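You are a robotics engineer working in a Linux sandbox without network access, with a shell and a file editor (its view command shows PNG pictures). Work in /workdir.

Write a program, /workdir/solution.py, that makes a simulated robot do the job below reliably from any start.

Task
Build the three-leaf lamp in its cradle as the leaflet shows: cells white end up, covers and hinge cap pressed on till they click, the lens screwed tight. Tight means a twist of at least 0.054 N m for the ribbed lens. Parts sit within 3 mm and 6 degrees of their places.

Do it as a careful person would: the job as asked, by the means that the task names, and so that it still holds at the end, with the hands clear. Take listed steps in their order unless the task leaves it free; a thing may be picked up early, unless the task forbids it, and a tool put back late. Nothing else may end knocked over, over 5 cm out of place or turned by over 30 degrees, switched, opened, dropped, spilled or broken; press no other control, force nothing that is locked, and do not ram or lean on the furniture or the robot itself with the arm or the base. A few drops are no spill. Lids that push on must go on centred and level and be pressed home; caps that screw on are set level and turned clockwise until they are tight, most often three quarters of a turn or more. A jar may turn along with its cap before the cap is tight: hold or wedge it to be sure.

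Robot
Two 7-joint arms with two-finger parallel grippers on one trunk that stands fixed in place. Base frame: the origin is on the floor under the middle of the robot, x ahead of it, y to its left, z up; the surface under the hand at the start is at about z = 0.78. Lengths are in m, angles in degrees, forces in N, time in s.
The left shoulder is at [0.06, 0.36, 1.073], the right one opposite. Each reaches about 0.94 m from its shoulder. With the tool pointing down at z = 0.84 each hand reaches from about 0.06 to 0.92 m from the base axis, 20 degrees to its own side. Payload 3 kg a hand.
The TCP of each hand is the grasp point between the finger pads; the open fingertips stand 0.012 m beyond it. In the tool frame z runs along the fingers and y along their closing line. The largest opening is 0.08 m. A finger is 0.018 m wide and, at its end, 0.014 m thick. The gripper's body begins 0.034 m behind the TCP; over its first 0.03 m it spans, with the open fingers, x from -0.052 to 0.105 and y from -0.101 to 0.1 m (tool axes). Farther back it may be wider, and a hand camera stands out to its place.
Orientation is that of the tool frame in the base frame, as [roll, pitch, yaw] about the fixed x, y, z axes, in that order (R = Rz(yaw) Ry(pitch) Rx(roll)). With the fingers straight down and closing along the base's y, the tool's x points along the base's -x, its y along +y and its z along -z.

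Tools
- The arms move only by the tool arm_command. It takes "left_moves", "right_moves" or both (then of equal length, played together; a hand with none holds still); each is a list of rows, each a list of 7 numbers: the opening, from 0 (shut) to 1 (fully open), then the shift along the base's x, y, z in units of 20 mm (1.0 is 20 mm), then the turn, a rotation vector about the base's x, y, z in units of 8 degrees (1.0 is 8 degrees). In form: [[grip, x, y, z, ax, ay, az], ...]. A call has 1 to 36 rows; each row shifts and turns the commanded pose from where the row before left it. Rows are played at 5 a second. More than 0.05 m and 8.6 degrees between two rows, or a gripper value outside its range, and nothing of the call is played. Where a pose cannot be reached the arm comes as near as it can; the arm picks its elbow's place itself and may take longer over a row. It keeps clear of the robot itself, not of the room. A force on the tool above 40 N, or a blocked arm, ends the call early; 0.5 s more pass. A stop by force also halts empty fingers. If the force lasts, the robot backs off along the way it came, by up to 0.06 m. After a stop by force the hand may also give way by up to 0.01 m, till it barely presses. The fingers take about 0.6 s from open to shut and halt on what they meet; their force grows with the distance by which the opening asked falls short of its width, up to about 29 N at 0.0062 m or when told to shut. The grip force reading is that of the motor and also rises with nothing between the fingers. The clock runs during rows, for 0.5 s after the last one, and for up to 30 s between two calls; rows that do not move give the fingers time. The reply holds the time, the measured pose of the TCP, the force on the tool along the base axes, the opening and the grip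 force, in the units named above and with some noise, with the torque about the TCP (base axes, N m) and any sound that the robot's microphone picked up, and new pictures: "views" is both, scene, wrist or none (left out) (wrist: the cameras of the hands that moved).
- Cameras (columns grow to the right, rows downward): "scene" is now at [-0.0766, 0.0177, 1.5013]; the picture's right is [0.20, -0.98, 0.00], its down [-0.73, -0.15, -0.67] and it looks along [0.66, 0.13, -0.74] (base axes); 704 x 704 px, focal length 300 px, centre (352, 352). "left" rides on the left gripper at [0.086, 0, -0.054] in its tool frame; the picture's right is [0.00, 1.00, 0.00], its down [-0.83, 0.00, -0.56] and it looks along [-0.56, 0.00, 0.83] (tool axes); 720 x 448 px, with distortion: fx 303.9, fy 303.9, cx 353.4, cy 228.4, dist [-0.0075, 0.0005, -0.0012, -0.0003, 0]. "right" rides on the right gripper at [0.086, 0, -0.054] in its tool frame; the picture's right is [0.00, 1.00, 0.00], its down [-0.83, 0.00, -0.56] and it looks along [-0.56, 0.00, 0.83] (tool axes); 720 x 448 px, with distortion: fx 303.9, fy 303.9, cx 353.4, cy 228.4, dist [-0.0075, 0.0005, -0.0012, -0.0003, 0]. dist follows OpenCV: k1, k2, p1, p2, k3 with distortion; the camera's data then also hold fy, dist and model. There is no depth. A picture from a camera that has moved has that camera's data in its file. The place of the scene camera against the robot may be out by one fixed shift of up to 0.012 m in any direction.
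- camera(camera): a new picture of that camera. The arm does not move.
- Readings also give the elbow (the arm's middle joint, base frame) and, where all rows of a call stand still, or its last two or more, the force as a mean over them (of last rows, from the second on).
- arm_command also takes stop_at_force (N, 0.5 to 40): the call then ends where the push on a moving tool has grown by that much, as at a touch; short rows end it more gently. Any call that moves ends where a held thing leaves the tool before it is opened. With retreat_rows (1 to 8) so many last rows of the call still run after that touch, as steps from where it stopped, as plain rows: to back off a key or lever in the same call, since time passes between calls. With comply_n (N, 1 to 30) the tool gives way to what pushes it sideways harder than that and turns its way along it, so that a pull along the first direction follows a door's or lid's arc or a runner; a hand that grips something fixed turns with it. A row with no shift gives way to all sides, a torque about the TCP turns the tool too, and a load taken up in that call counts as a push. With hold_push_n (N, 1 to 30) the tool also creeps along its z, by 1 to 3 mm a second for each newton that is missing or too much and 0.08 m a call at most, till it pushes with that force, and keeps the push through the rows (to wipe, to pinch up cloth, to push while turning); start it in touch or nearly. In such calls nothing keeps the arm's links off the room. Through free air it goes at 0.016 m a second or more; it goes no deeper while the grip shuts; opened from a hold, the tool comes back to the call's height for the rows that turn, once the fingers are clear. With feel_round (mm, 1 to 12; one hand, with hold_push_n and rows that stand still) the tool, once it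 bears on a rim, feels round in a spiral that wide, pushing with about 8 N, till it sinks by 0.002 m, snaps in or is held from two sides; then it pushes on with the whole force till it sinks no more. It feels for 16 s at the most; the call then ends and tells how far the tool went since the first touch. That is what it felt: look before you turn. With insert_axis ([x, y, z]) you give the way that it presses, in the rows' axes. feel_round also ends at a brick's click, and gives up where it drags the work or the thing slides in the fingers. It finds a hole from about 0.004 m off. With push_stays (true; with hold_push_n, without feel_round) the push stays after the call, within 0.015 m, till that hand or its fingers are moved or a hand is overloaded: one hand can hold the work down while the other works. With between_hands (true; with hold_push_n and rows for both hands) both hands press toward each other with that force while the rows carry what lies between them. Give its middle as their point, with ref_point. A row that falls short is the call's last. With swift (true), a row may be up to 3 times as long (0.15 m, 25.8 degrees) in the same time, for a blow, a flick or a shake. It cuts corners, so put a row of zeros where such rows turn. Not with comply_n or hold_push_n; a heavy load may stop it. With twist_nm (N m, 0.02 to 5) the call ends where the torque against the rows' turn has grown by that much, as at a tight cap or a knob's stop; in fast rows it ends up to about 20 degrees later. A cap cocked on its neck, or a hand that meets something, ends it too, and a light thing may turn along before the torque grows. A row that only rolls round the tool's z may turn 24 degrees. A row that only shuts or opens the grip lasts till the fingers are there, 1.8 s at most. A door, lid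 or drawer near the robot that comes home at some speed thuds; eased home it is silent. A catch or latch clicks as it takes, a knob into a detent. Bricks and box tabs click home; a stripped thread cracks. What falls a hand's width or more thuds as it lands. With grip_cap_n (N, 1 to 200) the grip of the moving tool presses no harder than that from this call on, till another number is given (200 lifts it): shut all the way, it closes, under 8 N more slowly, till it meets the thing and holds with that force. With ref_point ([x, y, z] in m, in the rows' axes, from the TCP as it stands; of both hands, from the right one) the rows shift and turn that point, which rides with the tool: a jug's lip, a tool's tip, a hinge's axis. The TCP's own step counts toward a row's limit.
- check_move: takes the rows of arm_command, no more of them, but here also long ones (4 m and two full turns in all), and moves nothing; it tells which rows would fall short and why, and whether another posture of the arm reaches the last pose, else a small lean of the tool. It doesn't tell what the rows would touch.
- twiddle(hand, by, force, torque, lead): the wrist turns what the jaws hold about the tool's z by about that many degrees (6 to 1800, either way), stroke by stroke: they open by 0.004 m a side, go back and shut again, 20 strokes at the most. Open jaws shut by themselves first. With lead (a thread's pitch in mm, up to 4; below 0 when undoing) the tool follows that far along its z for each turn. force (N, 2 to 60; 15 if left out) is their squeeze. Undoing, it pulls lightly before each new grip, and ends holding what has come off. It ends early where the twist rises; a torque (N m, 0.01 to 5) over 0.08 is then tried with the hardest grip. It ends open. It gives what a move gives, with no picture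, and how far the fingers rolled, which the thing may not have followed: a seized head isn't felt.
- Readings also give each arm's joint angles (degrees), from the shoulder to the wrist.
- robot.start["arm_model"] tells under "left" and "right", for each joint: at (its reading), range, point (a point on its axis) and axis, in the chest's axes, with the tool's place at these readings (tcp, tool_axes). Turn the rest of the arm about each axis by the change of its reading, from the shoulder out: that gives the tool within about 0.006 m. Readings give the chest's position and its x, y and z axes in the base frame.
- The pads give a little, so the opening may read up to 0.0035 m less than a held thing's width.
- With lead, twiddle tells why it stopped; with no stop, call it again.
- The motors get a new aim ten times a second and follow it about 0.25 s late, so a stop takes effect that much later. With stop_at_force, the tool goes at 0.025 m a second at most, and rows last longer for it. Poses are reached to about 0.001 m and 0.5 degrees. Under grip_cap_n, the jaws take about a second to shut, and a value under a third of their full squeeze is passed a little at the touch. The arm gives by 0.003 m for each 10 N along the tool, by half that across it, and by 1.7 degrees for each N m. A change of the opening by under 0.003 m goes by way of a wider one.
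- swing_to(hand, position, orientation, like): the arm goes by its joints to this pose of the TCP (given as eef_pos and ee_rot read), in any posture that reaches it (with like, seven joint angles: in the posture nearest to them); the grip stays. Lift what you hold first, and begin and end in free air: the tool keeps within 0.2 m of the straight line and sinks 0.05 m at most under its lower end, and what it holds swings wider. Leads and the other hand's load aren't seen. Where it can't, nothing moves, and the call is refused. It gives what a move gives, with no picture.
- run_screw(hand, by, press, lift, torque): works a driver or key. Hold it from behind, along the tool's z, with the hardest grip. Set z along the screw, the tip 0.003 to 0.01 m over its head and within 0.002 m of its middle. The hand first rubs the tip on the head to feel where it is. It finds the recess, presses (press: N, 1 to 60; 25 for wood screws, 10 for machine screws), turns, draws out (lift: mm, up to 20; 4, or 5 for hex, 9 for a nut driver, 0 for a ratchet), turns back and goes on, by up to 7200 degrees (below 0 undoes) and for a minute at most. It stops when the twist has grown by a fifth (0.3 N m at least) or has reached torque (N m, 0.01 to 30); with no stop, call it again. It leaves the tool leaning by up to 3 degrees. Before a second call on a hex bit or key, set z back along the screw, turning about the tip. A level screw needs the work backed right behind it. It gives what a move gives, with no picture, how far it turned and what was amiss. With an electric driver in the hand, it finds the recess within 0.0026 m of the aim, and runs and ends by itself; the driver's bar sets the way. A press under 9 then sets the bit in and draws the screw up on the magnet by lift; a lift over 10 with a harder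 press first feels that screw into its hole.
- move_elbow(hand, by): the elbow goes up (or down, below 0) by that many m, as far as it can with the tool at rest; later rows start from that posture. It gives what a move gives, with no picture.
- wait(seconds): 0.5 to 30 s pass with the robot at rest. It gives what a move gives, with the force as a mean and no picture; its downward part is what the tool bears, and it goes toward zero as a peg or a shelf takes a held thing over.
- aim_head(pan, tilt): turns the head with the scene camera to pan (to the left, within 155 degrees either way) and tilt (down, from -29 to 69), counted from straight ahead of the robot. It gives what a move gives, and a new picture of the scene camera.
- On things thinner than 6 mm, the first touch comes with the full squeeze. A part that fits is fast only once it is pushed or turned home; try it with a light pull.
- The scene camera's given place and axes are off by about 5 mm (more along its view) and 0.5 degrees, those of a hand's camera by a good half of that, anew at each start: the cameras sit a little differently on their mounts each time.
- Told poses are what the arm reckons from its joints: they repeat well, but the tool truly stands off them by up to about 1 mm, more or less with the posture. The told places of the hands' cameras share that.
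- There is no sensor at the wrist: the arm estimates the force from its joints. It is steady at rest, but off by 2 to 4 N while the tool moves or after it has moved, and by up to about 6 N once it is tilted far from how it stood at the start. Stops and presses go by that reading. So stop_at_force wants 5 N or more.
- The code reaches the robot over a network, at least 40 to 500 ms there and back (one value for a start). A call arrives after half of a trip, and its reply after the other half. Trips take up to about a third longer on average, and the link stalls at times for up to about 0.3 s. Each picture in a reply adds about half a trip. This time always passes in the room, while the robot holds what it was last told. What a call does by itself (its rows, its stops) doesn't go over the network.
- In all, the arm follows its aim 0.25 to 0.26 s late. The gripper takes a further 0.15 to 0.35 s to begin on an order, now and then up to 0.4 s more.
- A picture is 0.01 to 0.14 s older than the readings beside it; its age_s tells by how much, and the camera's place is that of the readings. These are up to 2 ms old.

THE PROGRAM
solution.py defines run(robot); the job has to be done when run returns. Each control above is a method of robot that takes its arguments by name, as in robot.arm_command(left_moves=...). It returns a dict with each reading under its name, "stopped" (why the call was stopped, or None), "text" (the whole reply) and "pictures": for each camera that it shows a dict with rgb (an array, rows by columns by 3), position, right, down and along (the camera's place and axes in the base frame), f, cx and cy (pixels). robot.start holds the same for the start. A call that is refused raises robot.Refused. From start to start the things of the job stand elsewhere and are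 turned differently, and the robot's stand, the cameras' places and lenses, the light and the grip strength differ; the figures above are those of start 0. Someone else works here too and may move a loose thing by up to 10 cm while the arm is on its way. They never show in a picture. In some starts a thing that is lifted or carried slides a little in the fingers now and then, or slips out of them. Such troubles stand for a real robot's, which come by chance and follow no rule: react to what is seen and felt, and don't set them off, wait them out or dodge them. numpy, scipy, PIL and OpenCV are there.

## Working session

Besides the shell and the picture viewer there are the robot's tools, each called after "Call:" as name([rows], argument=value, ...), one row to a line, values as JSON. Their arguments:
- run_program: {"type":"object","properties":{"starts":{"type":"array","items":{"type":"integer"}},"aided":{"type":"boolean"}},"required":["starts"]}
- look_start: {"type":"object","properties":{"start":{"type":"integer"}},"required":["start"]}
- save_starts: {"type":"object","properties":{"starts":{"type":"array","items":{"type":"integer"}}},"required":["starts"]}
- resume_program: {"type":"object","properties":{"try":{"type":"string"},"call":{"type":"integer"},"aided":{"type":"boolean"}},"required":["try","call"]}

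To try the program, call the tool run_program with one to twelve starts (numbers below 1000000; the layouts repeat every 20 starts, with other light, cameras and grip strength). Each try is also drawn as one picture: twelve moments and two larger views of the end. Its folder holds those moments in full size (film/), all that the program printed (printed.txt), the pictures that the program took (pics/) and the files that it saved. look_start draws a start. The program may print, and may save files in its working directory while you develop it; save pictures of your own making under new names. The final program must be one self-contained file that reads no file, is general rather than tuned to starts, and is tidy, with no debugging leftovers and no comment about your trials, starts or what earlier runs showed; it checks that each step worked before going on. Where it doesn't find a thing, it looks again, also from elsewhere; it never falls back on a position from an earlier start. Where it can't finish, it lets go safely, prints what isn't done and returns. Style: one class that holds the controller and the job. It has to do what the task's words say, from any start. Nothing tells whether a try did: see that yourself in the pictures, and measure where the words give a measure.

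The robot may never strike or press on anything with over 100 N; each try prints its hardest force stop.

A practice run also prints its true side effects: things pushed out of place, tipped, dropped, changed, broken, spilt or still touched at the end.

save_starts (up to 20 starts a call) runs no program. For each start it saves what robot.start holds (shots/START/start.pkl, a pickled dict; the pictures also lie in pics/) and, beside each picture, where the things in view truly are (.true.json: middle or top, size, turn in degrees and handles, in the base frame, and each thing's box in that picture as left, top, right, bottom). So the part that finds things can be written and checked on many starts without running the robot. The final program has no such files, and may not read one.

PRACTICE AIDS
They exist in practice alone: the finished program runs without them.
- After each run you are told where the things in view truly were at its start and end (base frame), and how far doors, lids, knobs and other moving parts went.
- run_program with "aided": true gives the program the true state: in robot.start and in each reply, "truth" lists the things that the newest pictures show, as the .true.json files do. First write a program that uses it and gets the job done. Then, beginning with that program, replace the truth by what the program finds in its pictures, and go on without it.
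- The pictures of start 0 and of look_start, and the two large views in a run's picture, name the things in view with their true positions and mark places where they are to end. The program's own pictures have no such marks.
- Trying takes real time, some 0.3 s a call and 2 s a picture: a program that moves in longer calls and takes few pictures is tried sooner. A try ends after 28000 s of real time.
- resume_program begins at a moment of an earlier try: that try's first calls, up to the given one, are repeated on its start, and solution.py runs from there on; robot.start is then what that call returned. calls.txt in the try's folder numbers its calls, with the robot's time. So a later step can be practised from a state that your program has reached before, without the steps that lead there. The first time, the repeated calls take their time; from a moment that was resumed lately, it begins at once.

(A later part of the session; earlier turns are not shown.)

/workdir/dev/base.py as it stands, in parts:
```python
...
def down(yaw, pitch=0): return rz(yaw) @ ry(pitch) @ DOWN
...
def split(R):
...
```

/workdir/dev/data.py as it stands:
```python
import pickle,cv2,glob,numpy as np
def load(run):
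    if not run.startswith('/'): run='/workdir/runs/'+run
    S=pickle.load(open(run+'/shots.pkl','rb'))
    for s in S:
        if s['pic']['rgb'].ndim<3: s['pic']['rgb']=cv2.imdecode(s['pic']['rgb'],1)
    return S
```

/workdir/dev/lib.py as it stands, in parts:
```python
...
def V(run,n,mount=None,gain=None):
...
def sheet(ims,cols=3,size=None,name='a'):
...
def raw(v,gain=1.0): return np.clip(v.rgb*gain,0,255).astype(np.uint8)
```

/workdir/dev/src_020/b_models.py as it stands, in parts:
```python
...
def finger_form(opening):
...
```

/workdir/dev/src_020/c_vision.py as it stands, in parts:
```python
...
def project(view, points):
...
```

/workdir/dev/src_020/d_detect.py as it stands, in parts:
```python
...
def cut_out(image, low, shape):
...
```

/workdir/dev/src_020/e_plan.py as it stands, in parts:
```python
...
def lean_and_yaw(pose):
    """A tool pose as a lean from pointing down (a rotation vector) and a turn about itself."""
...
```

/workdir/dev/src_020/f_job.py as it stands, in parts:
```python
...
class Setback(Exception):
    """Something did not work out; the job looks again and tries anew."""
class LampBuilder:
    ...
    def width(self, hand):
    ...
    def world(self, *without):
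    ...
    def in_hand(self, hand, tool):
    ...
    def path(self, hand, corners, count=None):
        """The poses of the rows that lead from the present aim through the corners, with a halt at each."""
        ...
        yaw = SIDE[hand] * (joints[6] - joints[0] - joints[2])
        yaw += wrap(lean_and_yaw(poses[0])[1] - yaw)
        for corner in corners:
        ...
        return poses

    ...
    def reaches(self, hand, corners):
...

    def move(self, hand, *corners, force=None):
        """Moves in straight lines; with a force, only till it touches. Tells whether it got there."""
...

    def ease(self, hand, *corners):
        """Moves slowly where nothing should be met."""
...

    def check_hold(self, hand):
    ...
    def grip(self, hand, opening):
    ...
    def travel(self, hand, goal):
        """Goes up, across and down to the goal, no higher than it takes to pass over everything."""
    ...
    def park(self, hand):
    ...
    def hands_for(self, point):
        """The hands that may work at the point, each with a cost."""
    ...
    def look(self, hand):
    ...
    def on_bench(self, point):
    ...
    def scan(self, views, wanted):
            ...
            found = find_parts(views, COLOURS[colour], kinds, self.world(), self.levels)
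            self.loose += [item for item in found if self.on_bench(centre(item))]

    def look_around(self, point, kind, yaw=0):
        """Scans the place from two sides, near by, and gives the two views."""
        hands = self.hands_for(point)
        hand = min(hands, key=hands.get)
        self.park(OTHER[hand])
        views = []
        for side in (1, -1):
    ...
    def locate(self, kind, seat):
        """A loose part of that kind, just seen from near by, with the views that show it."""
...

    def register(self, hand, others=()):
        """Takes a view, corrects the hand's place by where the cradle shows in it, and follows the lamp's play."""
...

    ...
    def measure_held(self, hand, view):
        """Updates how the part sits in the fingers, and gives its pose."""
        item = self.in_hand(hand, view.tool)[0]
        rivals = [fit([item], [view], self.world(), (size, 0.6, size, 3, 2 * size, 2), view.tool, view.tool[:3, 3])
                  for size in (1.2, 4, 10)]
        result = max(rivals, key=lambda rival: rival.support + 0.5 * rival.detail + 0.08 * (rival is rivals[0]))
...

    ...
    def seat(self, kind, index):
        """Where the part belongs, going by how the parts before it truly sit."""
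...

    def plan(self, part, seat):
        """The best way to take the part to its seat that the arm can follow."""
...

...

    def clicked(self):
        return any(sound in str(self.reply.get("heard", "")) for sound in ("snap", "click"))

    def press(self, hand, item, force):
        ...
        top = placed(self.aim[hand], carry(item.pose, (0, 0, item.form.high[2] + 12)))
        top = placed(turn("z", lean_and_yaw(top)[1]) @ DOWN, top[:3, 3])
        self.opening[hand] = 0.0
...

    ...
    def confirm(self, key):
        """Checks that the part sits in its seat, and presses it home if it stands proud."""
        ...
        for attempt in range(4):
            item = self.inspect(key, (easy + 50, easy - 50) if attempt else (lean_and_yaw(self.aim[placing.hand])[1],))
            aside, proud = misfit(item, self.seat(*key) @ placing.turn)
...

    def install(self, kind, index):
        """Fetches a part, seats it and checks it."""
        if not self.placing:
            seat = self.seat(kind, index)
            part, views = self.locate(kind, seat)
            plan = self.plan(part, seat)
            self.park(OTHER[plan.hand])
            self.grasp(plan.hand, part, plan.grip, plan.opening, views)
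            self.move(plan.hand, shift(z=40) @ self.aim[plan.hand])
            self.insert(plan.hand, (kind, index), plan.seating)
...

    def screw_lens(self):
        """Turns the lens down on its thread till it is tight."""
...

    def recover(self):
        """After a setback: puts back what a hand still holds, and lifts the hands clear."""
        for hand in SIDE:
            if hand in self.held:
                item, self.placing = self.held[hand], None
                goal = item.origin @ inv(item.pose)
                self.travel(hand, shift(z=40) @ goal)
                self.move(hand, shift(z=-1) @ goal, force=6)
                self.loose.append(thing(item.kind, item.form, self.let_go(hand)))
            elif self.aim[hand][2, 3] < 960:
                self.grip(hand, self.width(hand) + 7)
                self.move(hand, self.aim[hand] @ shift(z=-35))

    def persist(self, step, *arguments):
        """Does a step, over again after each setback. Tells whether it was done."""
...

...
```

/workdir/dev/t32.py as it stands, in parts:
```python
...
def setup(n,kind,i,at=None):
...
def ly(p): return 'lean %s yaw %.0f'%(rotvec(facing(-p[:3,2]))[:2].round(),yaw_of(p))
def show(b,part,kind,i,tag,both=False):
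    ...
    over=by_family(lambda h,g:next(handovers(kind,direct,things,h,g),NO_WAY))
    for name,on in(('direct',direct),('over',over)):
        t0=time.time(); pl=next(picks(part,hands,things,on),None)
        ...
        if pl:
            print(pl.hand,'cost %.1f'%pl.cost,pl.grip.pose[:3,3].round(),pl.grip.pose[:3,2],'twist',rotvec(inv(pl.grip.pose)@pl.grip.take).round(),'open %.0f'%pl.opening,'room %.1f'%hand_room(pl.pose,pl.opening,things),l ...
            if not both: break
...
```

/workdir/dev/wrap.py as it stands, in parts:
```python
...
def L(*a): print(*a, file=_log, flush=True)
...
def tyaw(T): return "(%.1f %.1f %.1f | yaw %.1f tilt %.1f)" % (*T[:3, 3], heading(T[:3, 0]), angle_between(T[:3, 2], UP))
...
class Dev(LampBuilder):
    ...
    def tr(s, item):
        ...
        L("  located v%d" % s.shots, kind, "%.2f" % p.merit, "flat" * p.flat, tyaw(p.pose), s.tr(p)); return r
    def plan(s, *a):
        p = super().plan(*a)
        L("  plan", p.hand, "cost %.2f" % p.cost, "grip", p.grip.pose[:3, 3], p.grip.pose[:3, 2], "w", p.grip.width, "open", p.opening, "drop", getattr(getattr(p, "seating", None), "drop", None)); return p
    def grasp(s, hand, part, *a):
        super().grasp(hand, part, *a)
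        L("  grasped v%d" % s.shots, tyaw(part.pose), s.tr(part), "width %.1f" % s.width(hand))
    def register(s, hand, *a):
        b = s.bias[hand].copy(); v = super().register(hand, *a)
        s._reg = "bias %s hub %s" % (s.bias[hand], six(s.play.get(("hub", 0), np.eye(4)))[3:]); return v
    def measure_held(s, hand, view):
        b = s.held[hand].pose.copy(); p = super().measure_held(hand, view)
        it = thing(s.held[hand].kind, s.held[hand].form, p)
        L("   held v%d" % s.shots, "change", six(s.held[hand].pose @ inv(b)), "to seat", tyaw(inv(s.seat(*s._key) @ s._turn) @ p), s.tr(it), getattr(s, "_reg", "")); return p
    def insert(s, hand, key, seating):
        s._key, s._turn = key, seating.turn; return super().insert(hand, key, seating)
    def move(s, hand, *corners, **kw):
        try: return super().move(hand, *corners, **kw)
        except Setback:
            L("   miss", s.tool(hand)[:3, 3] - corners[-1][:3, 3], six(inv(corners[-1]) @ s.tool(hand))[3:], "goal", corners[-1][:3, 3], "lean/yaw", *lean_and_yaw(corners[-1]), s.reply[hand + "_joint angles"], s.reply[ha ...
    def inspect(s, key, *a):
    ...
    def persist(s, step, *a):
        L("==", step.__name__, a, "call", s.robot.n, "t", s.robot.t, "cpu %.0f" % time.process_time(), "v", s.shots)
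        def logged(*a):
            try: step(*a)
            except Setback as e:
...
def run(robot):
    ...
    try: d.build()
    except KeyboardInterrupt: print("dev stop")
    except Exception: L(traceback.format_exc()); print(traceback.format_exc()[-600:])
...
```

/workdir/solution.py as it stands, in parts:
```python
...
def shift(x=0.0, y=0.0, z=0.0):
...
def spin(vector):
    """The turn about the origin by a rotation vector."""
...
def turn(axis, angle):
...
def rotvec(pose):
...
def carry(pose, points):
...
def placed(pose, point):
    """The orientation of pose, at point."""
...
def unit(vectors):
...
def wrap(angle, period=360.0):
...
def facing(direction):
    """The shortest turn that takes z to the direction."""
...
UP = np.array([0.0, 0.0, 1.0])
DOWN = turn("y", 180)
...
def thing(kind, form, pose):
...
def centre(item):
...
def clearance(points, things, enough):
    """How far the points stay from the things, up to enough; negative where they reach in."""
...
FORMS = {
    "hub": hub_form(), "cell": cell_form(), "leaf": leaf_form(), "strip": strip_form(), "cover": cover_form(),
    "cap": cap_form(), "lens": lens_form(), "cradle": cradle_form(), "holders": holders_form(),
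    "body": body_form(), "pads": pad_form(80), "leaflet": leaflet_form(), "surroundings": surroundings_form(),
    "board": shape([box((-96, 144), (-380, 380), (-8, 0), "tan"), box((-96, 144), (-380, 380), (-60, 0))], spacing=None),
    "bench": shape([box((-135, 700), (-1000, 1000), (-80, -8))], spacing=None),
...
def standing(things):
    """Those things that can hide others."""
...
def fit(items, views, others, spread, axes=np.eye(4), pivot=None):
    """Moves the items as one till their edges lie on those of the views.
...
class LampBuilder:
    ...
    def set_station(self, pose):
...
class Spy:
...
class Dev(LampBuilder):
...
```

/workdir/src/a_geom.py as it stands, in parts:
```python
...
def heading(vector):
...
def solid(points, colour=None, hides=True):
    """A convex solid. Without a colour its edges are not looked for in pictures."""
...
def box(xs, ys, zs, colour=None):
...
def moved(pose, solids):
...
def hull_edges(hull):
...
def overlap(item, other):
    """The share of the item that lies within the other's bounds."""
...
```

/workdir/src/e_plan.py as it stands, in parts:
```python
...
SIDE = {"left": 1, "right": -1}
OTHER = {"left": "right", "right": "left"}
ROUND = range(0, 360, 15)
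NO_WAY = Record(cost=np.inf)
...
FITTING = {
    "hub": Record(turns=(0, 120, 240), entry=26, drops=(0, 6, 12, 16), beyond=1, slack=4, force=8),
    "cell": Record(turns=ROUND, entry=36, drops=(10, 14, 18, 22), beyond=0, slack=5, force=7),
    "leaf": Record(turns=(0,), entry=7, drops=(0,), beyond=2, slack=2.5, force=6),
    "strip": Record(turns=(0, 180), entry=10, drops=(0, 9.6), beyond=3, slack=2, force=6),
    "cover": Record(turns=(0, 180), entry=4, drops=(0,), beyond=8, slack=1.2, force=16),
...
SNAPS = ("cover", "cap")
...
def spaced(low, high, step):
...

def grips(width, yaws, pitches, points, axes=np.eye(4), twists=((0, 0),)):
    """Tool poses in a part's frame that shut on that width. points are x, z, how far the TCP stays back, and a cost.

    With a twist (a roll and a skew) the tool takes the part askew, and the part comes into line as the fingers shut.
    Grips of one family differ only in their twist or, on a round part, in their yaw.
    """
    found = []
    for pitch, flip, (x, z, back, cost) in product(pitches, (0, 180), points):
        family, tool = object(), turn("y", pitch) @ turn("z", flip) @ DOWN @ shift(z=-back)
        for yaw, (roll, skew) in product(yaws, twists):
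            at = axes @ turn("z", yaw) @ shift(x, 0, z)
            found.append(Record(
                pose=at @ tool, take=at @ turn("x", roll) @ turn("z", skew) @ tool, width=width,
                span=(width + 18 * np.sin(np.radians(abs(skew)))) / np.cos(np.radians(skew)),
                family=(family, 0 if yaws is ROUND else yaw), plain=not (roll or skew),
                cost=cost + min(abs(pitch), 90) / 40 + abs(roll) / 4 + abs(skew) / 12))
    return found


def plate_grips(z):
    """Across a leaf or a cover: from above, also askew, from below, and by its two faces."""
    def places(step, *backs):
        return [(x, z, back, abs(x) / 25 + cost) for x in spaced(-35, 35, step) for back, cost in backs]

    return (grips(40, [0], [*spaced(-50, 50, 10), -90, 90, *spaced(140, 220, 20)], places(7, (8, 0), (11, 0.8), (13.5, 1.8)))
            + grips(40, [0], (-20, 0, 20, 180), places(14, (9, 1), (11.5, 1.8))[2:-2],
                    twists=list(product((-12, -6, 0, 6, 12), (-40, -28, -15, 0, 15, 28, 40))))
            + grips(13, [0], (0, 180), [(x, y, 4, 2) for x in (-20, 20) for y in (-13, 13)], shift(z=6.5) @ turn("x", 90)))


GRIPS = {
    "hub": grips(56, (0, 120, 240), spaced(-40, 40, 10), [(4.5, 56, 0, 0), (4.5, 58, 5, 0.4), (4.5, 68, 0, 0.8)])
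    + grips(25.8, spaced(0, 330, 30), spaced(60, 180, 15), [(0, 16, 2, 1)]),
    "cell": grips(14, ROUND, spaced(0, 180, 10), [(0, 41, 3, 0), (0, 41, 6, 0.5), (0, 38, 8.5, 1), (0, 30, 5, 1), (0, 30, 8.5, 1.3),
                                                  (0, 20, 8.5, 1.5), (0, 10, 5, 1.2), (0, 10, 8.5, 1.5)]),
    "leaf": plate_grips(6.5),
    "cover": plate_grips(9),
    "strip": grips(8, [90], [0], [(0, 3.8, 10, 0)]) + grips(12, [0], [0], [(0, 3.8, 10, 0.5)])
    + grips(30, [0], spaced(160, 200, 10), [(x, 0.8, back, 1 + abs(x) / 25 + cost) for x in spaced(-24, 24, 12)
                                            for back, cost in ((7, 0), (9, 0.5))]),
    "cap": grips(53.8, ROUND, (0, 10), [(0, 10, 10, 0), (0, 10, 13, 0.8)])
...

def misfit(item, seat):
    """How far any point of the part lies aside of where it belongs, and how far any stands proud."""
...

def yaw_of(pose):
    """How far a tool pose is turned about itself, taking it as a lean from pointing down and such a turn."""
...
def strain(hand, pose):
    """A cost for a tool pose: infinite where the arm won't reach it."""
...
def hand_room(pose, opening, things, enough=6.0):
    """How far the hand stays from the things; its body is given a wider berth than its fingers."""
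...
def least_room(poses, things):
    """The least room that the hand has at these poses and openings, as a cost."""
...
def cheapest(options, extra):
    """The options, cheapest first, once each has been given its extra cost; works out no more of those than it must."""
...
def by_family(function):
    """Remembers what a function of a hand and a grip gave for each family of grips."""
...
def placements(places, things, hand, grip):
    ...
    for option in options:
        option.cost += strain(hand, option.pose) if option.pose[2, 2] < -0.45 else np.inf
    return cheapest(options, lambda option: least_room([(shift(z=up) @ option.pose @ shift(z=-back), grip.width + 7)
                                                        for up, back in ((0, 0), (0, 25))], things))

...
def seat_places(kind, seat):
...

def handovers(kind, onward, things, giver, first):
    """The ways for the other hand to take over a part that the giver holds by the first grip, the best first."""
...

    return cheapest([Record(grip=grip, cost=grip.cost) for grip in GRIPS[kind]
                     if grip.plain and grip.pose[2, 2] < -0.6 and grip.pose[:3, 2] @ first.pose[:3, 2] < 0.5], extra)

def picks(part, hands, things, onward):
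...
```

```bash
cd /workdir; python - <<'E'
p='src/e_plan.py'; s=open(p).read()
a=s.index("def grips("); b=s.index("def misfit(")
s=s[:a]+'''def grips(width, yaws, pitches, points, axes=np.eye(4), twists=((0, 0),)):
    """Tool poses in a part's frame that shut on that width. points are x, z, how far the TCP stays back, and a cost.

    With a twist (about x and z) the tool takes the part askew, and the part comes into line as the fingers shut.
    Grips of one family differ only in their twist or, on a round part, in their yaw.
    """
    found = []
    for pitch, flip, (x, z, back, cost) in product(pitches, (0, 180), points):
        family, tool = object(), turn("y", pitch) @ turn("z", flip) @ DOWN @ shift(z=-back)
        for about_x, about_z in twists:
            twist = turn("x", about_x) @ turn("z", about_z)
            skew, roll = np.arcsin(abs((inv(tool) @ twist @ tool)[1, [0, 2]]))
            for yaw in yaws:
                at = axes @ turn("z", yaw) @ shift(x, 0, z)
                found.append(Record(
                    pose=at @ tool, take=at @ twist @ tool, width=width, span=(width + 18 * np.sin(skew)) / np.cos(skew),
                    family=(family, 0 if yaws is ROUND else yaw), plain=not (about_x or about_z),
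                    cost=cost + min(abs(pitch), 90) / 40 + 5 * skew + 14 * roll))
    return found


def plate_grips(z):
    """Across a leaf or a cover: from above or below, also askew, and by its two faces."""
    def places(reach, step, *backs):
        return [(x, z, back, abs(x) / 25 + cost) for x in spaced(-reach, reach, step) for back, cost in backs]

    return (grips(40, [0], [*spaced(-50, 50, 10), -90, 90, *spaced(140, 220, 20)], places(35, 7, (8, 0), (11, 0.8), (13.5, 1.8)))
            + grips(40, [0], (-20, 0, 20, 180), places(21, 14, (9, 1), (11.5, 1.8)),
                    twists=list(product((-12, -6, 0, 6, 12), (-40, -28, -15, 0, 15, 28, 40))))
            + grips(13, [0], (0, 180), [(x, y, 4, 2) for x in (-20, 20) for y in (-13, 13)], shift(z=6.5) @ turn("x", 90)))


GRIPS = {
    "hub": grips(56, (0, 120, 240), spaced(-40, 40, 10), [(4.5, 56, 0, 0), (4.5, 58, 5, 0.4), (4.5, 68, 0, 0.8)])
    + grips(25.8, spaced(0, 330, 30), spaced(60, 180, 15), [(0, 16, 2, 1)]),
    "cell": grips(14, ROUND, spaced(0, 180, 10), [(0, 41, 3, 0), (0, 41, 6, 0.5), (0, 39, 8.5, 1), (0, 30, 8.5, 1.3),
                                                  (0, 20, 8.5, 1.5), (0, 10, 5, 1.2), (0, 10, 8.5, 1.5)])
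    + grips(14, (-15, 0, 15), spaced(50, 110, 10), [(0, z, back, 1 + back / 10) for z in (39, 30) for back in (6, 8.5)],
            twists=[(angle, 0) for angle in (-40, -28, -15, 15, 28, 40)]),
    "leaf": plate_grips(6.5),
    "cover": plate_grips(9),
    "strip": grips(8, [90], [0], [(0, 3.8, 10, 0)]) + grips(12, [0], [0], [(0, 3.8, 10, 0.5)])
    + grips(30, [0], spaced(160, 200, 10), [(x, 0.8, back, 1 + abs(x) / 25 + cost) for x in spaced(-24, 24, 12)
                                            for back, cost in ((7, 0), (9, 0.5))]),
    "cap": grips(53.8, ROUND, (0, 10), [(0, 10, 10, 0), (0, 10, 13, 0.8)]) + grips(53.8, ROUND, (75, 90), [(0, 13.5, 9, 2)]),
    "lens": grips(51, ROUND, (0, 10, 20, 30, 70, 90, 110, 160, 180), [(0, 9, 7.5, 0), (0, 9, 12, 0.8)])}


'''+s[b:]
s=s.replace('''if option.pose[2, 2] < -0.45 else np.inf
    return cheapest(options, lambda option: least_room([(shift(z=up) @ option.pose @ shift(z=-back), grip.width + 7)
                                                        for up, back in ((0, 0), (0, 25))], things))''','''if option.pose[2, 2] < -0.3 else np.inf
    return cheapest(options, lambda option: least_room([(option.pose @ shift(z=-back), grip.width + 7) for back in (0, 25)], things))''')
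s=s.replace('''    return cheapest([Record(grip=grip, cost=grip.cost) for grip in GRIPS[kind]
                     if grip.plain and grip.pose[2, 2] < -0.6 and grip.pose[:3, 2] @ first.pose[:3, 2] < 0.5], extra)''','''    seconds = [Record(grip=grip, cost=grip.cost) for grip in GRIPS[kind]
               if grip.plain and grip.pose[2, 2] < -0.6 and grip.pose[:3, 2] @ first.pose[:3, 2] < 0.4]
    return cheapest(sorted(seconds, key=lambda option: option.cost)[:60], extra)''')
s=s.replace('''def handovers(kind''','''def free_spots(kind, board, things):
    """Points on the board with room for a part, the nearest to the cradle first."""
    spots = [carry(board, (x, y * side, 0)) for y in (130, 200, 270, 335) for x in (20, -45, 85) for side in (1, -1)]
    return [spot for spot in spots if clearance((spot + 5 * UP)[None], standing(things), 99) > FORMS[kind].radius + 12]


def upright_places(kind, board, things):
    """Where a part can be put by, the right way up."""
    spots = [carry(board, (82, 208, 1))] if kind == "hub" else free_spots(kind, board, things)
    return [Record(pose=shift(*spot) @ turn("z", yaw), cost=index / 10) for index, spot in enumerate(spots) for yaw in range(0, 360, 30)]


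def loose_places(item, board, things):
    """Where a held part can be put by as it hangs from a hand that points down."""
    lowest = min(carry(DOWN @ item.pose, item.form.corners)[:, 2].min(), -14)
    return [Record(pose=shift(*(spot - lowest * UP)) @ turn("z", yaw) @ DOWN @ item.pose, cost=6)
            for spot in free_spots(item.kind, board, things) for yaw in (-90, 0, 90)]


def handovers(kind''')
open(p,'w').write(s)

p='src/f_job.py'; s=open(p).read()
s=s.replace("yaw += wrap(lean_and_yaw(poses[0])[1] - yaw)","yaw += wrap(yaw_of(poses[0]) - yaw)")
s=s.replace("lean_and_yaw(top)[1]","yaw_of(top)").replace("lean_and_yaw(self.aim[placing.hand])[1]","yaw_of(self.aim[placing.hand])")
a=s.index("    def move(self"); b=s.index("    def ease(")
s=s[:a]+'''    def move(self, hand, *corners, force=None, again=True):
        """Moves in straight lines; with a force, only till it touches. Tells whether it got there."""
        rows = self.rows(hand, self.path(hand, corners))
        options = {"stop_at_force": force} if force else {}
        for first in range(0, len(rows), 36):
            self.reply = self.robot.arm_command(**{hand + "_moves": rows[first:first + 36]}, **options)
            if self.reply["stopped"]:
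                break
        goal, tool, stopped = corners[-1], self.tool(hand), self.reply["stopped"]
        if stopped:
            way = unit(goal[:3, 3] - self.aim[hand][:3, 3])
            goal = shift(*(way * (way @ (tool[:3, 3] - goal[:3, 3])))) @ goal
        miss = inv(goal) @ tool
        astray = norm(rotvec(miss)) > 2.5 or norm(miss[:3, 3]) > 3
        if not astray:
            self.aim[hand] = goal @ shift(*(0.25 * miss[:3, 3])) @ spin(0.25 * rotvec(miss))
        else:
            pressing = not stopped and norm(self.reply[hand + "_ft_force"]) > 7
            self.aim[hand] = goal if pressing else tool
        self.check_hold(hand)
        if force or not (stopped or astray):
            return not (stopped or astray)
        if again and not stopped:
            return self.move(hand, goal, again=False)
        raise Setback(f"the {hand} hand did not get where it was sent ({stopped})")

'''+s[b:]
s=s.replace('''            self.loose += [item for item in found if self.on_bench(centre(item))]
''','''            self.loose += [item for item in found if self.on_bench(centre(item))]
        kept = []
        for item in sorted(self.loose, key=lambda item: -item.merit):
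            rivals = kept + [other for other in self.built.values() if other.kind == item.kind]
            if all(max(overlap(item, other), overlap(other, item)) < 0.15 for other in rivals):
                kept.append(item)
        self.loose = kept
''')
s=s.replace('''        rivals = [fit([item], [view], self.world(), (size, 0.6, size, 3, 2 * size, 2), view.tool, view.tool[:3, 3])
                  for size in (1.2, 4, 10)]''','''        rivals = [fit([item], [view], self.world(), spread, view.tool, view.tool[:3, 3])
                  for spread in ((1.2, 0.6, 1.2, 3, 2.4, 2), (4, 0.6, 4, 6, 8, 3), (10, 0.6, 10, 3, 20, 2))]''')
a=s.index("    def plan(self"); b=s.index("    def clicked(")
s=s[:a]+'''    def seating(self, kind, seat, things):
        """A function that gives the best way for a hand with a grip to seat the part."""
        return by_family(partial(best_placement, seat_places(kind, seat), things))

    def plan(self, part, seat):
        """The best way to pick the part up that the arm can follow, and the route that it then takes."""
        things = self.world(part)
        seating = self.seating(part.kind, seat, things)
        routes = {"direct": seating,
                  "aside": by_family(partial(best_placement, upright_places(part.kind, self.cradle.pose, self.world()), things)),
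                  "over": by_family(lambda *hold: next(handovers(part.kind, seating, things, *hold), NO_WAY))}
        for route, onward in routes.items():
            for plan in islice(picks(part, self.hands_for(centre(part)), things, onward), 15):
                self.park(OTHER[plan.hand])
                corners = [shift(z=up) @ pose for pose, ups in ((plan.pose, (60, 0, 120)), (plan.onward.pose, (60, 0))) for up in ups]
                if self.reaches(plan.hand, corners):
                    return plan, route
        part.refusals += 1
        raise Setback(f"no hand can take the {part.kind} to its place")

    def grasp(self, hand, part, grip, views, beyond=0):
        """From just in front of the part: makes sure that it is still there, and shuts the fingers on it."""
        view, others = self.look(hand), self.world(part)
        freedom = np.array((1.5, 1.5, 0.2, 0.15, 0.15, 2) if part.flat else (1.5, 1.5, 1.5, 2, 2, 2))
        check = fit(fit([part], [view] + views, others, freedom).items, [view], others, freedom / 4)
        if check.support < 0.35:
            raise Setback(f"the {part.kind} is not where it was")
        part.pose = check.items[0].pose
        goal = part.pose @ grip.take
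        self.move(hand, goal @ shift(z=-30))
        self.move(hand, goal @ shift(z=beyond), force=6 if beyond else 8)
        if norm(self.tool(hand)[:3, 3] - goal[:3, 3]) > 3.5:
            raise Setback(f"the fingers met something on their way to the {part.kind}")
        self.grip(hand, 0)
        if not -4 < self.width(hand) - grip.width < 2:
            raise Setback(f"the fingers did not shut on the {part.kind} as they should")
        self.loose = [item for item in self.loose if item is not part]
        self.held[hand] = thing(part.kind, part.form, inv(grip.pose))
        self.held[hand].width = grip.width

    def hold(self, hand):
        """The grip that the hand now has on its part."""
        return Record(pose=inv(self.held[hand].pose), width=self.held[hand].width)

    def let_go(self, hand):
        """Opens the fingers a little and draws back; gives the part as it was left."""
        item = self.in_hand(hand, self.tool(hand))[0]
        self.grip(hand, self.held.pop(hand).width + 7)
        self.move(hand, self.aim[hand] @ shift(z=-30))
        return item

    def choose(self, hand, places):
        """The best of the places to which the hand can bring its part."""
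        for way in islice(placements(places, self.world(), hand, self.hold(hand)), 12):
            if self.reaches(hand, [shift(z=60) @ way.pose, way.pose]):
                return way.place
        raise Setback(f"the {hand} hand finds no way to put the {self.held[hand].kind} down")

    def set_down(self, hand):
        """Puts the held part by on a free spot, the right way up if it can."""
        item, board = self.held[hand], self.cradle.pose
        place = self.choose(hand, upright_places(item.kind, board, self.world()) + loose_places(item, board, self.world()))
        self.travel(hand, shift(z=45) @ place.pose @ inv(item.pose))
        with suppress(Setback):
            self.measure_held(hand, self.look(hand))
        self.move(hand, shift(z=30) @ place.pose @ inv(item.pose))
        self.move(hand, shift(z=-3) @ place.pose @ inv(item.pose), force=6)
        self.loose.append(self.let_go(hand))

    def hand_over(self, giver, seat):
        """Passes the held part to the other hand, in a grip with which that one can seat it."""
        kind, taker, things = self.held[giver].kind, OTHER[giver], self.world()
        self.measure_held(giver, self.look(giver))
        for way in islice(handovers(kind, self.seating(kind, seat, things), things, giver, self.hold(giver)), 12):
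            if self.reaches(giver, [way.pose]) and self.reaches(taker, [way.taking @ shift(z=-110), way.taking]):
                break
        else:
            raise Setback(f"the hands find no way to pass the {kind} on")
        self.travel(giver, way.pose)
        part = thing(kind, FORMS[kind], self.measure_held(giver, self.look(giver)))
        self.opening[taker] = min(way.grip.width + 14, 80)
        self.travel(taker, part.pose @ way.grip.pose @ shift(z=-110))
        self.move(taker, part.pose @ way.grip.pose @ shift(z=-45))
        self.grasp(taker, part, way.grip, [])
        self.let_go(giver)
        self.move(giver, self.aim[giver] @ shift(z=-80))
        self.park(giver)
        return taker

    def fetch(self, kind, seat):
        """Gets a part into a hand that can seat it, and gives that hand."""
        for _ in range(3):
            part, views = self.locate(kind, seat)
            plan, route = self.plan(part, seat)
            self.opening[plan.hand] = plan.opening
            self.travel(plan.hand, plan.pose @ shift(z=-45))
            by_its_tab = kind == "strip" and part.pose[2, 2] > 0
            self.grasp(plan.hand, part, plan.grip, views, 2 * by_its_tab)
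            self.move(plan.hand, shift(z=40) @ self.aim[plan.hand])
            if route != "aside":
                return plan.hand if route == "direct" else self.hand_over(plan.hand, seat)
            self.set_down(plan.hand)
        raise Setback(f"no good grip on the {kind} is to be had")

    def insert(self, hand, key):
        """Brings the held part over its seat by sight and lowers it in by feel."""
        kind, fitting = key[0], FITTING[key[0]]

        def goal(height, nudge=(0, 0)):
            return self.seat(*key) @ shift(*nudge, height) @ place.turn @ inv(self.held[hand].pose)

        for _ in range(3):
            place = self.choose(hand, seat_places(kind, self.seat(*key)))
            self.travel(hand, goal(fitting.entry + 28))
            self.measure_held(hand, self.register(hand))
            if hand_room(goal(place.drop), self.held[hand].width + 7, self.world()) > 0:
                break
        self.placing = Record(hand=hand, turn=place.turn, snapped=False, expected=self.seat(*key) @ place.turn)
        for nudge in ((0, 0), (0, 0), (0.8, 0), (-0.8, 0), (0, 0.8), (0, -0.8)):
            self.ease(hand, goal(fitting.entry + 12, nudge), goal(fitting.entry + 5, nudge))
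            self.measure_held(hand, self.register(hand))
            self.ease(hand, goal(fitting.entry + 3, nudge))
            self.move(hand, goal(place.drop or -fitting.beyond, nudge), force=fitting.force)
            if kind in SNAPS and self.clicked():
                self.placing.snapped = True
                return
            pose = self.measure_held(hand, self.register(hand))
            proud = misfit(thing(kind, FORMS[kind], pose), self.seat(*key) @ place.turn)[1]
            if proud < place.drop + fitting.slack:
                return
            self.move(hand, shift(z=fitting.entry + 12 - min(proud, fitting.entry)) @ self.aim[hand])
        raise Setback(f"the {kind} does not go into its place")

'''+s[b:]
a=s.index("    def install(self"); b=s.index("    def screw_lens(")
s=s[:a]+'''    def install(self, kind, index):
        """Fetches a part, seats it and checks it."""
        if self.held or not self.placing:
            hand = next(iter(self.held), None) or self.fetch(kind, self.seat(kind, index))
            self.insert(hand, (kind, index))
            self.placing.expected = self.let_go(hand).pose
        self.confirm((kind, index))

'''+s[b:]
a=s.index("    def recover(self"); b=s.index("    def persist(")
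s=s[:a]+'''    def recover(self):
        """After a setback: lifts the hands clear, and puts by what they still hold."""
        for hand in SIDE:
            if hand not in self.held and (self.aim[hand][2, 3] < 960 or self.held):
                self.grip(hand, self.width(hand) + 7)
                self.move(hand, self.aim[hand] @ shift(z=-35))
        for hand in list(self.held):
            self.placing = None
            self.park(OTHER[hand])
            self.move(hand, shift(z=25) @ self.aim[hand])
            self.set_down(hand)

'''+s[b:]
open(p,'w').write(s)

p='dev/wrap.py'; s=open(p).read()
a=s.index("    def plan(s"); b=s.index("    def register(s")
s=s[:a]+'''    def plan(s, *a):
        t = time.process_time(); p, route = super().plan(*a)
        L("  plan", route, p.hand, "cost %.2f" % p.cost, "grip", p.grip.pose[:3, 3], p.grip.pose[:3, 2], "twist", rotvec(inv(p.grip.pose) @ p.grip.take).round(), "w", p.grip.width, "open %.0f" % p.opening, "drop", getattr(getattr(p.onward, "place", None), "drop", None), "cpu %.0f" % (time.process_time() - t)); return p, route
    def grasp(s, hand, part, *a):
        try: super().grasp(hand, part, *a)
        finally: L("  grasp v%d" % s.shots, tyaw(part.pose), s.tr(part), "width %.1f" % s.width(hand))
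    def choose(s, hand, places):
        p = super().choose(hand, places); s._place = p; return p
    def hand_over(s, *a):
        L("  hand over"); return super().hand_over(*a)
    def set_down(s, *a):
        L("  set down"); super().set_down(*a); L("   at", tyaw(s.loose[-1].pose))
'''+s[b:]
s=s.replace('''"to seat", tyaw(inv(s.seat(*s._key) @ s._turn) @ p), s.tr(it)''','''"to place", tyaw(inv(shift(z=-getattr(s._place, "drop", 0)) @ s._place.pose) @ p) if hasattr(s, "_place") else "", s.tr(it)''')
s=s.replace('''    def insert(s, hand, key, seating):
        s._key, s._turn = key, seating.turn; return super().insert(hand, key, seating)
''','')
s=s.replace('*lean_and_yaw(corners[-1])','rotvec(facing(-corners[-1][:3, 2])), round(yaw_of(corners[-1]))')
s=s.replace('''    except KeyboardInterrupt: print("dev stop")''','''    except KeyboardInterrupt: print("dev stop")''')
s=s.replace('''        def logged(*a):
''','''        if a and a[0] == globals().get("STOP_AT"): raise KeyboardInterrupt
        def logged(*a):
''')
open(p,'w').write(s)
E
cat > mk.sh <<'E'
#!/bin/bash
# usage: mk.sh dev [max setbacks] [stop at kind] | final
cd /workdir
cat src/[a-f]_*.py > solution.py
if [ "$1" = dev ]; then echo "MAX_SETBACKS = ${2:-3}; STOP_AT = '${3}'" >> solution.py; cat dev/wrap.py >> solution.py; fi
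python -m py_compile solution.py && wc -l solution.py
E
cd dev; sed -i "s/for name,on in(('direct',direct),('over',over)):/aside=by_family(partial(best_placement,upright_places(kind,b.cradle.pose,b.world()),things))\n    for name,on in(('direct',direct),('aside',aside),('over',over)):/; s/pl.onward.place.drop if name=='direct' else/getattr(pl.onward.place,'drop',pl.onward.pose[:3,3].round()) if name!='over' else/; s/pl.onward.grip.pose\[:3,2:\].T/pl.onward.grip.pose[:3,2:].T.round(1).tolist()/" t32.py; time python t32.py cell hub
```

```text
3 cell direct 20s NONE
3 cell aside 16s NONE
3 cell over 15s NONE
17 cell direct 11s NONE
17 cell aside 10s NONE
17 cell over 11s NONE
8 cell direct 6s left cost 8.2 [ 7. -0. 43.] [-0.87  0.   -0.5 ] twist [-0. -0. -0.] open 28 room 1.5 lean [-2. 30.] yaw 3 | then lean [-60.   0.] yaw -90 22
8 cell aside 7s left cost 8.2 [ 8.  0. 42.] [-0.94  0.   -0.34] twist [0. 0. 0.] open 28 room 2.0 lean [-1. 20.] yaw -177 | then lean [-61.  35.] yaw 60 [574. 257. 830.]
8 cell over 11s left cost 7.1 [ 8. -0. 10.] [-1.  0.  0.] twist [0. 0. 0.] open 28 room 3.5 lean [0. 0.] yaw 3 | then lean [-45.  -0.] yaw -90 ('lean [45. -0.] yaw 90', array([ 400.,  -31., 1001.]), [[0.0, 0.0, -1.0], [-0.0, 0.0, 44.0]])
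19 hub direct 0s NONE
19 hub aside 0s NONE
19 hub over 3s left cost 9.0 [-1.  2. 15.] [ 0.43 -0.75  0.5 ] twist [-0.  0. -0.] open 40 room 6.0 lean [  0. -30.] yaw -180 | then lean [-64.  -4.] yaw 128 ('lean [52. 38.] yaw 92', array([431., -38., 998.]), [[-0.0, 0.0, -1.0], [-2.2, 3.9, 56.0]])
real	1m58.403s
user	2m55.922s
sys	0m0.390s
```

```bash
cd /workdir/dev; cat > t33.py <<'E'
from t32 import *
from scipy.optimize import differential_evolution as de
for n,at in((3,(721,52)),(17,(820,-29))):
    b,part=setup(n,'cell',2,at); part.pose=part.pose@turn('z',heading(part.pose[2,:2])); th=b.world(part)
    def mk(x):
        z,back,pitch,yaw,tw=x
        return part.pose@turn('z',yaw)@shift(z=z)@turn('x',tw)@turn('y',pitch)@turn('z',FL)@DOWN@shift(z=-back)
    def op(x): return (14+18*np.sin(np.radians(abs(x[4]))))/np.cos(np.radians(x[4]))+7
    def rooms(x):
        p=mk(x); return [(t.kind,round(clearance(carry(p,finger_form(round(op(x))).skin),[t],12),1),round(clearance(carry(p,FORMS['body'].skin),[t],12),1)) for t in th if hand_room(p,op(x),[t])<6]
    def f(x):
        p=mk(x); return -min(clearance(carry(p,finger_form(round(op(x))).skin),th,12),clearance(carry(p,FORMS['body'].skin),th,12)-2)+min(min(strain(h,p) for h in SIDE),5)*0.3
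    for FL in(0,180):
      for tw in(1,45):
        r=de(f,[(20,44),(3,9),(20,140),(-60,60),(-tw,tw)],maxiter=22,popsize=10,seed=1,polish=False)
        print(n,FL,tw,r.x.round(1),ly(mk(r.x)),[round(strain(h,mk(r.x)),1) for h in SIDE],rooms(r.x))
E
time python t33.py
```

```text
3 0 1 [21.1  8.2 43.5  5.9  0.1] lean [4. 4.] yaw -176 [np.float64(0.4), np.float64(1.1)] [('cradle', 12, -1.6), ('leaflet', 2.0, -1.9)]
3 0 45 [22.7  7.7 44.  -4.9 -1.9] lean [-2.  3.] yaw 175 [np.float64(0.4), np.float64(1.2)] [('cradle', 12, -1.2), ('leaflet', 1.5, -1.7)]
3 180 1 [43.4  7.4 50.5  0.3  0.1] lean [ 0. -4.] yaw 0 [np.float64(0.2), np.float64(0.8)] [('cradle', 12, 0.8), ('leaflet', -1.3, -1.2)]
3 180 45 [ 43.4   7.6  62.9  -9.9 -40.6] lean [  8. -22.] yaw -39 [np.float64(0.6), np.float64(1.0)] [('cradle', 12, -0.9), ('leaflet', -3.3, 0.4), ('lens', 12, 3.6)]
17 0 1 [ 34.1   8.6  80.6 -15.4   0.9] lean [-16. -29.] yaw 174 [np.float64(1.5), np.float64(1.7)] [('cradle', 12, 0.2), ('leaflet', -1.7, 0.5)]
17 0 45 [41.4  3.2 83.1 -5.6 -8.2] lean [ -5. -32.] yaw 170 [np.float64(1.8), np.float64(1.3)] [('cradle', 12, -1.4), ('leaflet', -3.5, 3.8)]
17 180 1 [ 26.    8.8  72.6 -18.6   0.9] lean [-18. -20.] yaw -8 [np.float64(1.3), np.float64(1.9)] [('cradle', 12, 1.5), ('leaflet', -0.5, 1.9)]
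17 180 45 [ 35.4   7.3  66.5  -4.8 -14.7] lean [  1. -16.] yaw -15 [inf, np.float64(1.3)] [('cradle', 12, -0.3), ('leaflet', -2.1, 10.4)]
real	1m10.928s
user	1m55.344s
sys	0m0.176s
```

```bash
cd /workdir; ./mk.sh dev; cat >> solution.py <<'E'
def run(robot):
    d = Dev(Spy(robot)); d.set_station(shift(600.5, 0, 788))
    d.opening["right"] = 40.0
    R = shift(420, -20, 940) @ turn("x", 90) @ DOWN
    R = shift(420, -20, 940) @ spin((90, 0, 0)) @ turn("z", 0) @ DOWN
    print("R", R[:3, :3].round())
    d.move("right", shift(z=60) @ R, R)
    print(d.reply["right_joint angles"])
    for x, y, yaw in ((440, -70, -20), (560, -70, -20), (500, -40, -60)):
        try:
            d.move("left", shift(x, y + 200, 1120) @ turn("z", yaw) @ DOWN, shift(x, y + 50, 1110) @ turn("z", yaw) @ DOWN); d.look("left")
        except Setback as e: print(e)
    d.park("left")
    # how near may the hands come?
    for gap in (60, 30, 10, 0, -10):
        for yaw in (-90, -180):
            G = shift(420, -20 + gap, 940) @ spin((-90, 0, 0)) @ turn("z", yaw) @ DOWN
            rows = d.rows("left", d.path("left", [G @ shift(z=-100), G], 18))
            print(gap, yaw, robot.check_move(left_moves=rows)["text"].split("(", 1)[-1][:130])
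    d.park("right")
    d.opening["right"] = 0.0
    c = carry(d.cradle.pose @ turn("z", 240), (88, 0, 69.2)); t = np.array((0.866, -0.5, 0))
    for off, flip in ((112, 0), (100, 0), (80, 0), (68, 0), (55, 0), (42, 0), (60, 180), (52, 180), (42, 180), (28, 180)):
        P = shift(*(c + t * off)) @ turn("z", -30 + flip) @ DOWN
        d.move("right", placed(P, (*d.aim["right"][:2, 3], 900)), placed(P, (*P[:2, 3], 900)), shift(z=-22) @ P)
        d.move("right", shift(z=-54) @ P, force=6)
        print("window x", (off - 13, off + 13), "flip", flip, "underside", round(d.tool("right")[2, 3] - c[2], 1), d.reply["stopped"] is not None)
E
```

```text
1666 solution.py
```

Call:
run_program(starts=[12], aided=true)

```text
start 12: the program crashed; ended at 70 s after 39 calls; force stops 0; side effects: tl jig is still touched; picture: runs/021_start12/film.png
truly, at the start (base frame, m): orange hub middle [0.689, 0.21, 0.825], turned -70.0 degrees; purple cell middle [0.553, 0.245, 0.813], turned -90.0 degrees; grey leaf middle [0.515, 0.325, 0.794], turned 106.0 degrees; light strip middle [0.547, -0.205, 0.8], turned -90.0 degrees; purple cell middle [0.553, 0.2, 0.813], turned -90.0 degrees; grey leaf middle [0.625, 0.315, 0.794], turned 90.0 degrees; light strip middle [0.625, -0.205, 0.8], turned -90.0 degrees; purple cell middle [0.553, 0.155, 0.813], turned -90.0 degrees; grey leaf middle [0.814, 0.386, 0.787], turned -126.0 degrees; light strip middle [0.703, -0.205, 0.8], turned -90.0 degrees; opal cover middle [0.522, -0.395, 0.79], turned 178.0 degrees; opal cover middle [0.626, -0.288, 0.794], turned -179.0 degrees; opal cover middle [0.626, -0.403, 0.792], turned 119.0 degrees; orange hinge cap middle [0.693, 0.096, 0.801], turned -90.0 degrees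; ribbed lens middle [0.799, -0.317, 0.793], turned -98.0 degrees; lamp cradle middle [0.622, 0.0, 0.825], turned -90.0 degrees
truly, at the end (base frame, m): orange hub middle [0.689, 0.21, 0.825], turned -70.0 degrees; purple cell middle [0.553, 0.245, 0.813], turned -90.0 degrees; grey leaf middle [0.515, 0.325, 0.794], turned 106.0 degrees; light strip middle [0.547, -0.205, 0.8], turned -90.0 degrees; purple cell middle [0.553, 0.2, 0.813], turned -90.0 degrees; grey leaf middle [0.625, 0.315, 0.794], turned 90.0 degrees; light strip middle [0.625, -0.205, 0.8], turned -90.0 degrees; purple cell middle [0.553, 0.155, 0.813], turned -90.0 degrees; grey leaf middle [0.814, 0.386, 0.787], turned -126.0 degrees; light strip middle [0.703, -0.205, 0.8], turned -90.0 degrees; opal cover middle [0.522, -0.395, 0.79], turned 178.0 degrees; opal cover middle [0.626, -0.288, 0.794], turned -179.0 degrees; opal cover middle [0.626, -0.403, 0.792], turned 119.0 degrees; orange hinge cap middle [0.693, 0.096, 0.801], turned -90.0 degrees; ribbed lens middle [0.799, -0.317, 0.793], turned -98.0 degrees; lamp cradle middle [0.622, 0.0, 0.825], turned -90.0 degrees
R [[-1.  0.  0.]
 [ 0.  0.  1.]
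 [-0.  1. -0.]]
[37.9, 14.3, -15.8, 147.5, 112.8, 86.2, -71.3]
60 -90 every row is in reach
60 -180 every row is in reach
30 -90 every row is in reach
30 -180 every row is in reach
10 -90 every row is in reach
10 -180 every row is in reach
0 -90 every row is in reach
0 -180 row 36: joint 2, 7 at its end (1 is at the shoulder); short by 0.007 m and 1.0 degrees; another posture of the arm reaches the las
-10 -90 every row is in reach
-10 -180 row 34: joint 2, 7 at its end (1 is at the shoulder); short by 0.007 m and 1.0 degrees; another posture of the arm reaches the las
window x (99, 125) flip 0 underside -54.1 False
window x (87, 113) flip 0 underside -50.1 True
window x (67, 93) flip 0 underside -51.0 True
window x (55, 81) flip 0 underside -54.4 False
window x (42, 68) flip 0 underside -54.6 False
window x (29, 55) flip 0 underside -37.4 True
window x (47, 73) flip 180 underside -45.8 True
window x (39, 65) flip 180 underside -39.1 True
window x (29, 55) flip 180 underside -36.2 True
Traceback (most recent call last):
  File "solution.py", line 1691, in run
    d.move("right", placed(P, (*d.aim["right"][:2, 3], 900)), placed(P, (*P[:2, 3], 900)), shift(z=-22) @ P)
    ~~~~~~^^^^^^^^^^^^^^^^^^^^^^^^^^^^^^^^^^^^^^^^^^^^^^^^^^^^^^^^^^^^^^^^^^^^^^^^^^^^^^^^^^^^^^^^^^^^^^^^^^
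  File "solution.py", line 1644, in move
    try: return super().move(hand, *corners, **kw)
                ~~~~~~~~~~~~^^^^^^^^^^^^^^^^^^^^^^
  File "solution.py", line 1063, in move
    return self.move(hand, goal, again=False)
           ~~~~~~~~~^^^^^^^^^^^^^^^^^^^^^^^^^
  File "solution.py", line 1644, in move
    try: return super().move(hand, *corners, **kw)
                ~~~~~~~~~~~~^^^^^^^^^^^^^^^^^^^^^^
  File "solution.py", line 1064, in move
    raise Setback(f"the {hand} hand did not get where it was sent ({stopped})")
<run_path>.Setback: the right hand did not get where it was sent (None)
```

```bash
cd /workdir/dev; tail -3 ../runs/021_start12/log.txt | cut -c1-250; cat > t34.py <<'E'
from lib import *
ims=[]
for n in(1,2,3):
    v=V(21,n); T,w=v.d['other']; v.fingers=v.fingers[:1]
    im=raw(v,1.3).copy(); k=2; im=cv2.resize(im,None,fx=k,fy=k,interpolation=cv2.INTER_CUBIC)
    for x in range(-60,121,20):
        for z in range(-120,1,20):
            q=project(v,carry(T,(x,0,z)))*k+0.5
            cv2.circle(im,tuple(q.astype(int).tolist()),2,(255,0,0) if x and z else (0,255,0),-1)
    c=(project(v,carry(T,(25,0,-50)))*k).astype(int); ims.append(cut_out(im,c-(290,230),(460,580)))
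    print(carry(inv(T),v.eye[:3,3]))
sheet(ims,2)
E
python t34.py
```

```text
   #27 arm_command right [593.4 -97.2 821. ] F [1.0, 0.3, -0.1] w 0.0 stop: stopped in row 1 (right hand): F heard: None
   miss [2.5 3.4 6.4] [-0.5  0.1  0.2] goal [580.7 -90.2 835.2] lean/yaw [0. 0. 0.] 150 [-6.4, 32.6, 34.4, 116.9, -29.2, 39.4, -102.8] [4.1, 6.9, 12.3] w 0.0
   miss [2.5 3.4 6.4] [-0.5  0.1  0.2] goal [580.7 -90.2 835.2] lean/yaw [0. 0. 0.] 150 [-6.4, 32.6, 34.4, 116.9, -29.2, 39.4, -102.8] [4.1, 6.9, 12.3] w 0.0
[ 61.04 224.01  28.13]
[-59.21 223.8   29.  ]
[-36.69 223.92 103.44]
```

View /workdir/v/a.png

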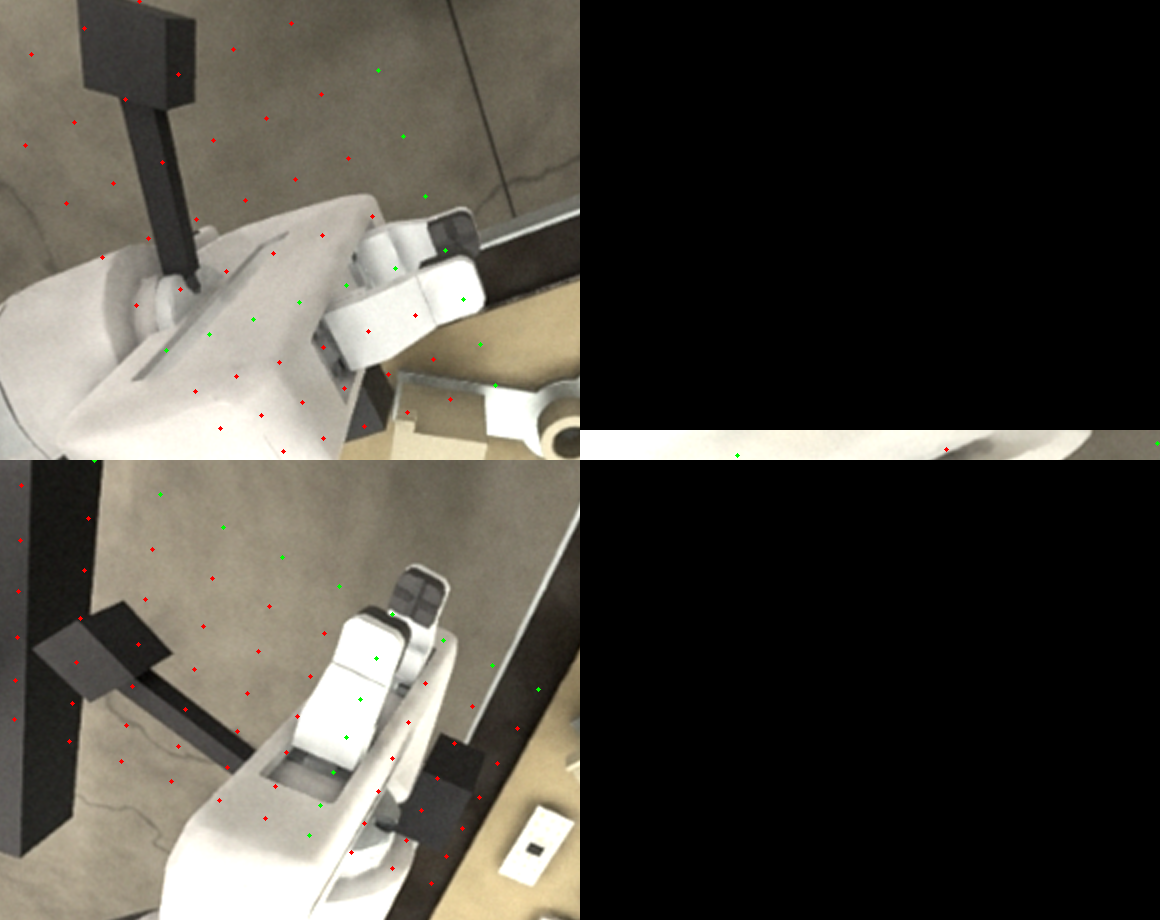

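```bash
cd /workdir/dev; cat > t34.py <<'E'
from lib import *
MOUNT=shift(86,0,-54)@turn('z',90)@turn('x',-34.23)
cam=moved(MOUNT,[box((-16,16),(-12,12),(-20,0))])
back=moved(shift(-36,0,-43)@turn('y',25),[box((-12,12),(-16,16),(-20,0))])
strut=[solid([(x+dx,y,z+dz) for x,z in((86,-70),(28,-100)) for y in(-5,5) for dx,dz in((-3,-5),(3,5))])]
body=[solid([(x*s,y*t,z) for x,y,z in((14,100,-36),(19,102,-42),(22,102,-70),(30,70,-103),(22,95,-95)) for s in(-1,1) for t in(-1,1)])]
ims=[]
for n in(1,3):
    v=V(21,n); T,w=v.d['other']
    im=raw(v,1.5).copy(); k=3; im=cv2.resize(im,None,fx=k,fy=k,interpolation=cv2.INTER_CUBIC)
    for S,col in((cam,(255,0,0)),(back,(255,0,0)),(strut,(0,255,255)),(body,(0,160,0))):
        for a,b,_,_ in hull_edges(ConvexHull(S[0].points)):
            q=((project(v,carry(T,[a,b]))+0.5)*k).astype(int); cv2.line(im,tuple(q[0].tolist()),tuple(q[1].tolist()),col,1,cv2.LINE_AA)
    c=(project(v,carry(T,(25,0,-55)))*k).astype(int); ims.append(cut_out(im,c-((270,400) if n==1 else (380,400)),(800,560 if n==1 else 720)))
Image.fromarray(np.hstack(ims)).save('/workdir/v/a.png')
E
python t34.py
```

```text
(no output)
```

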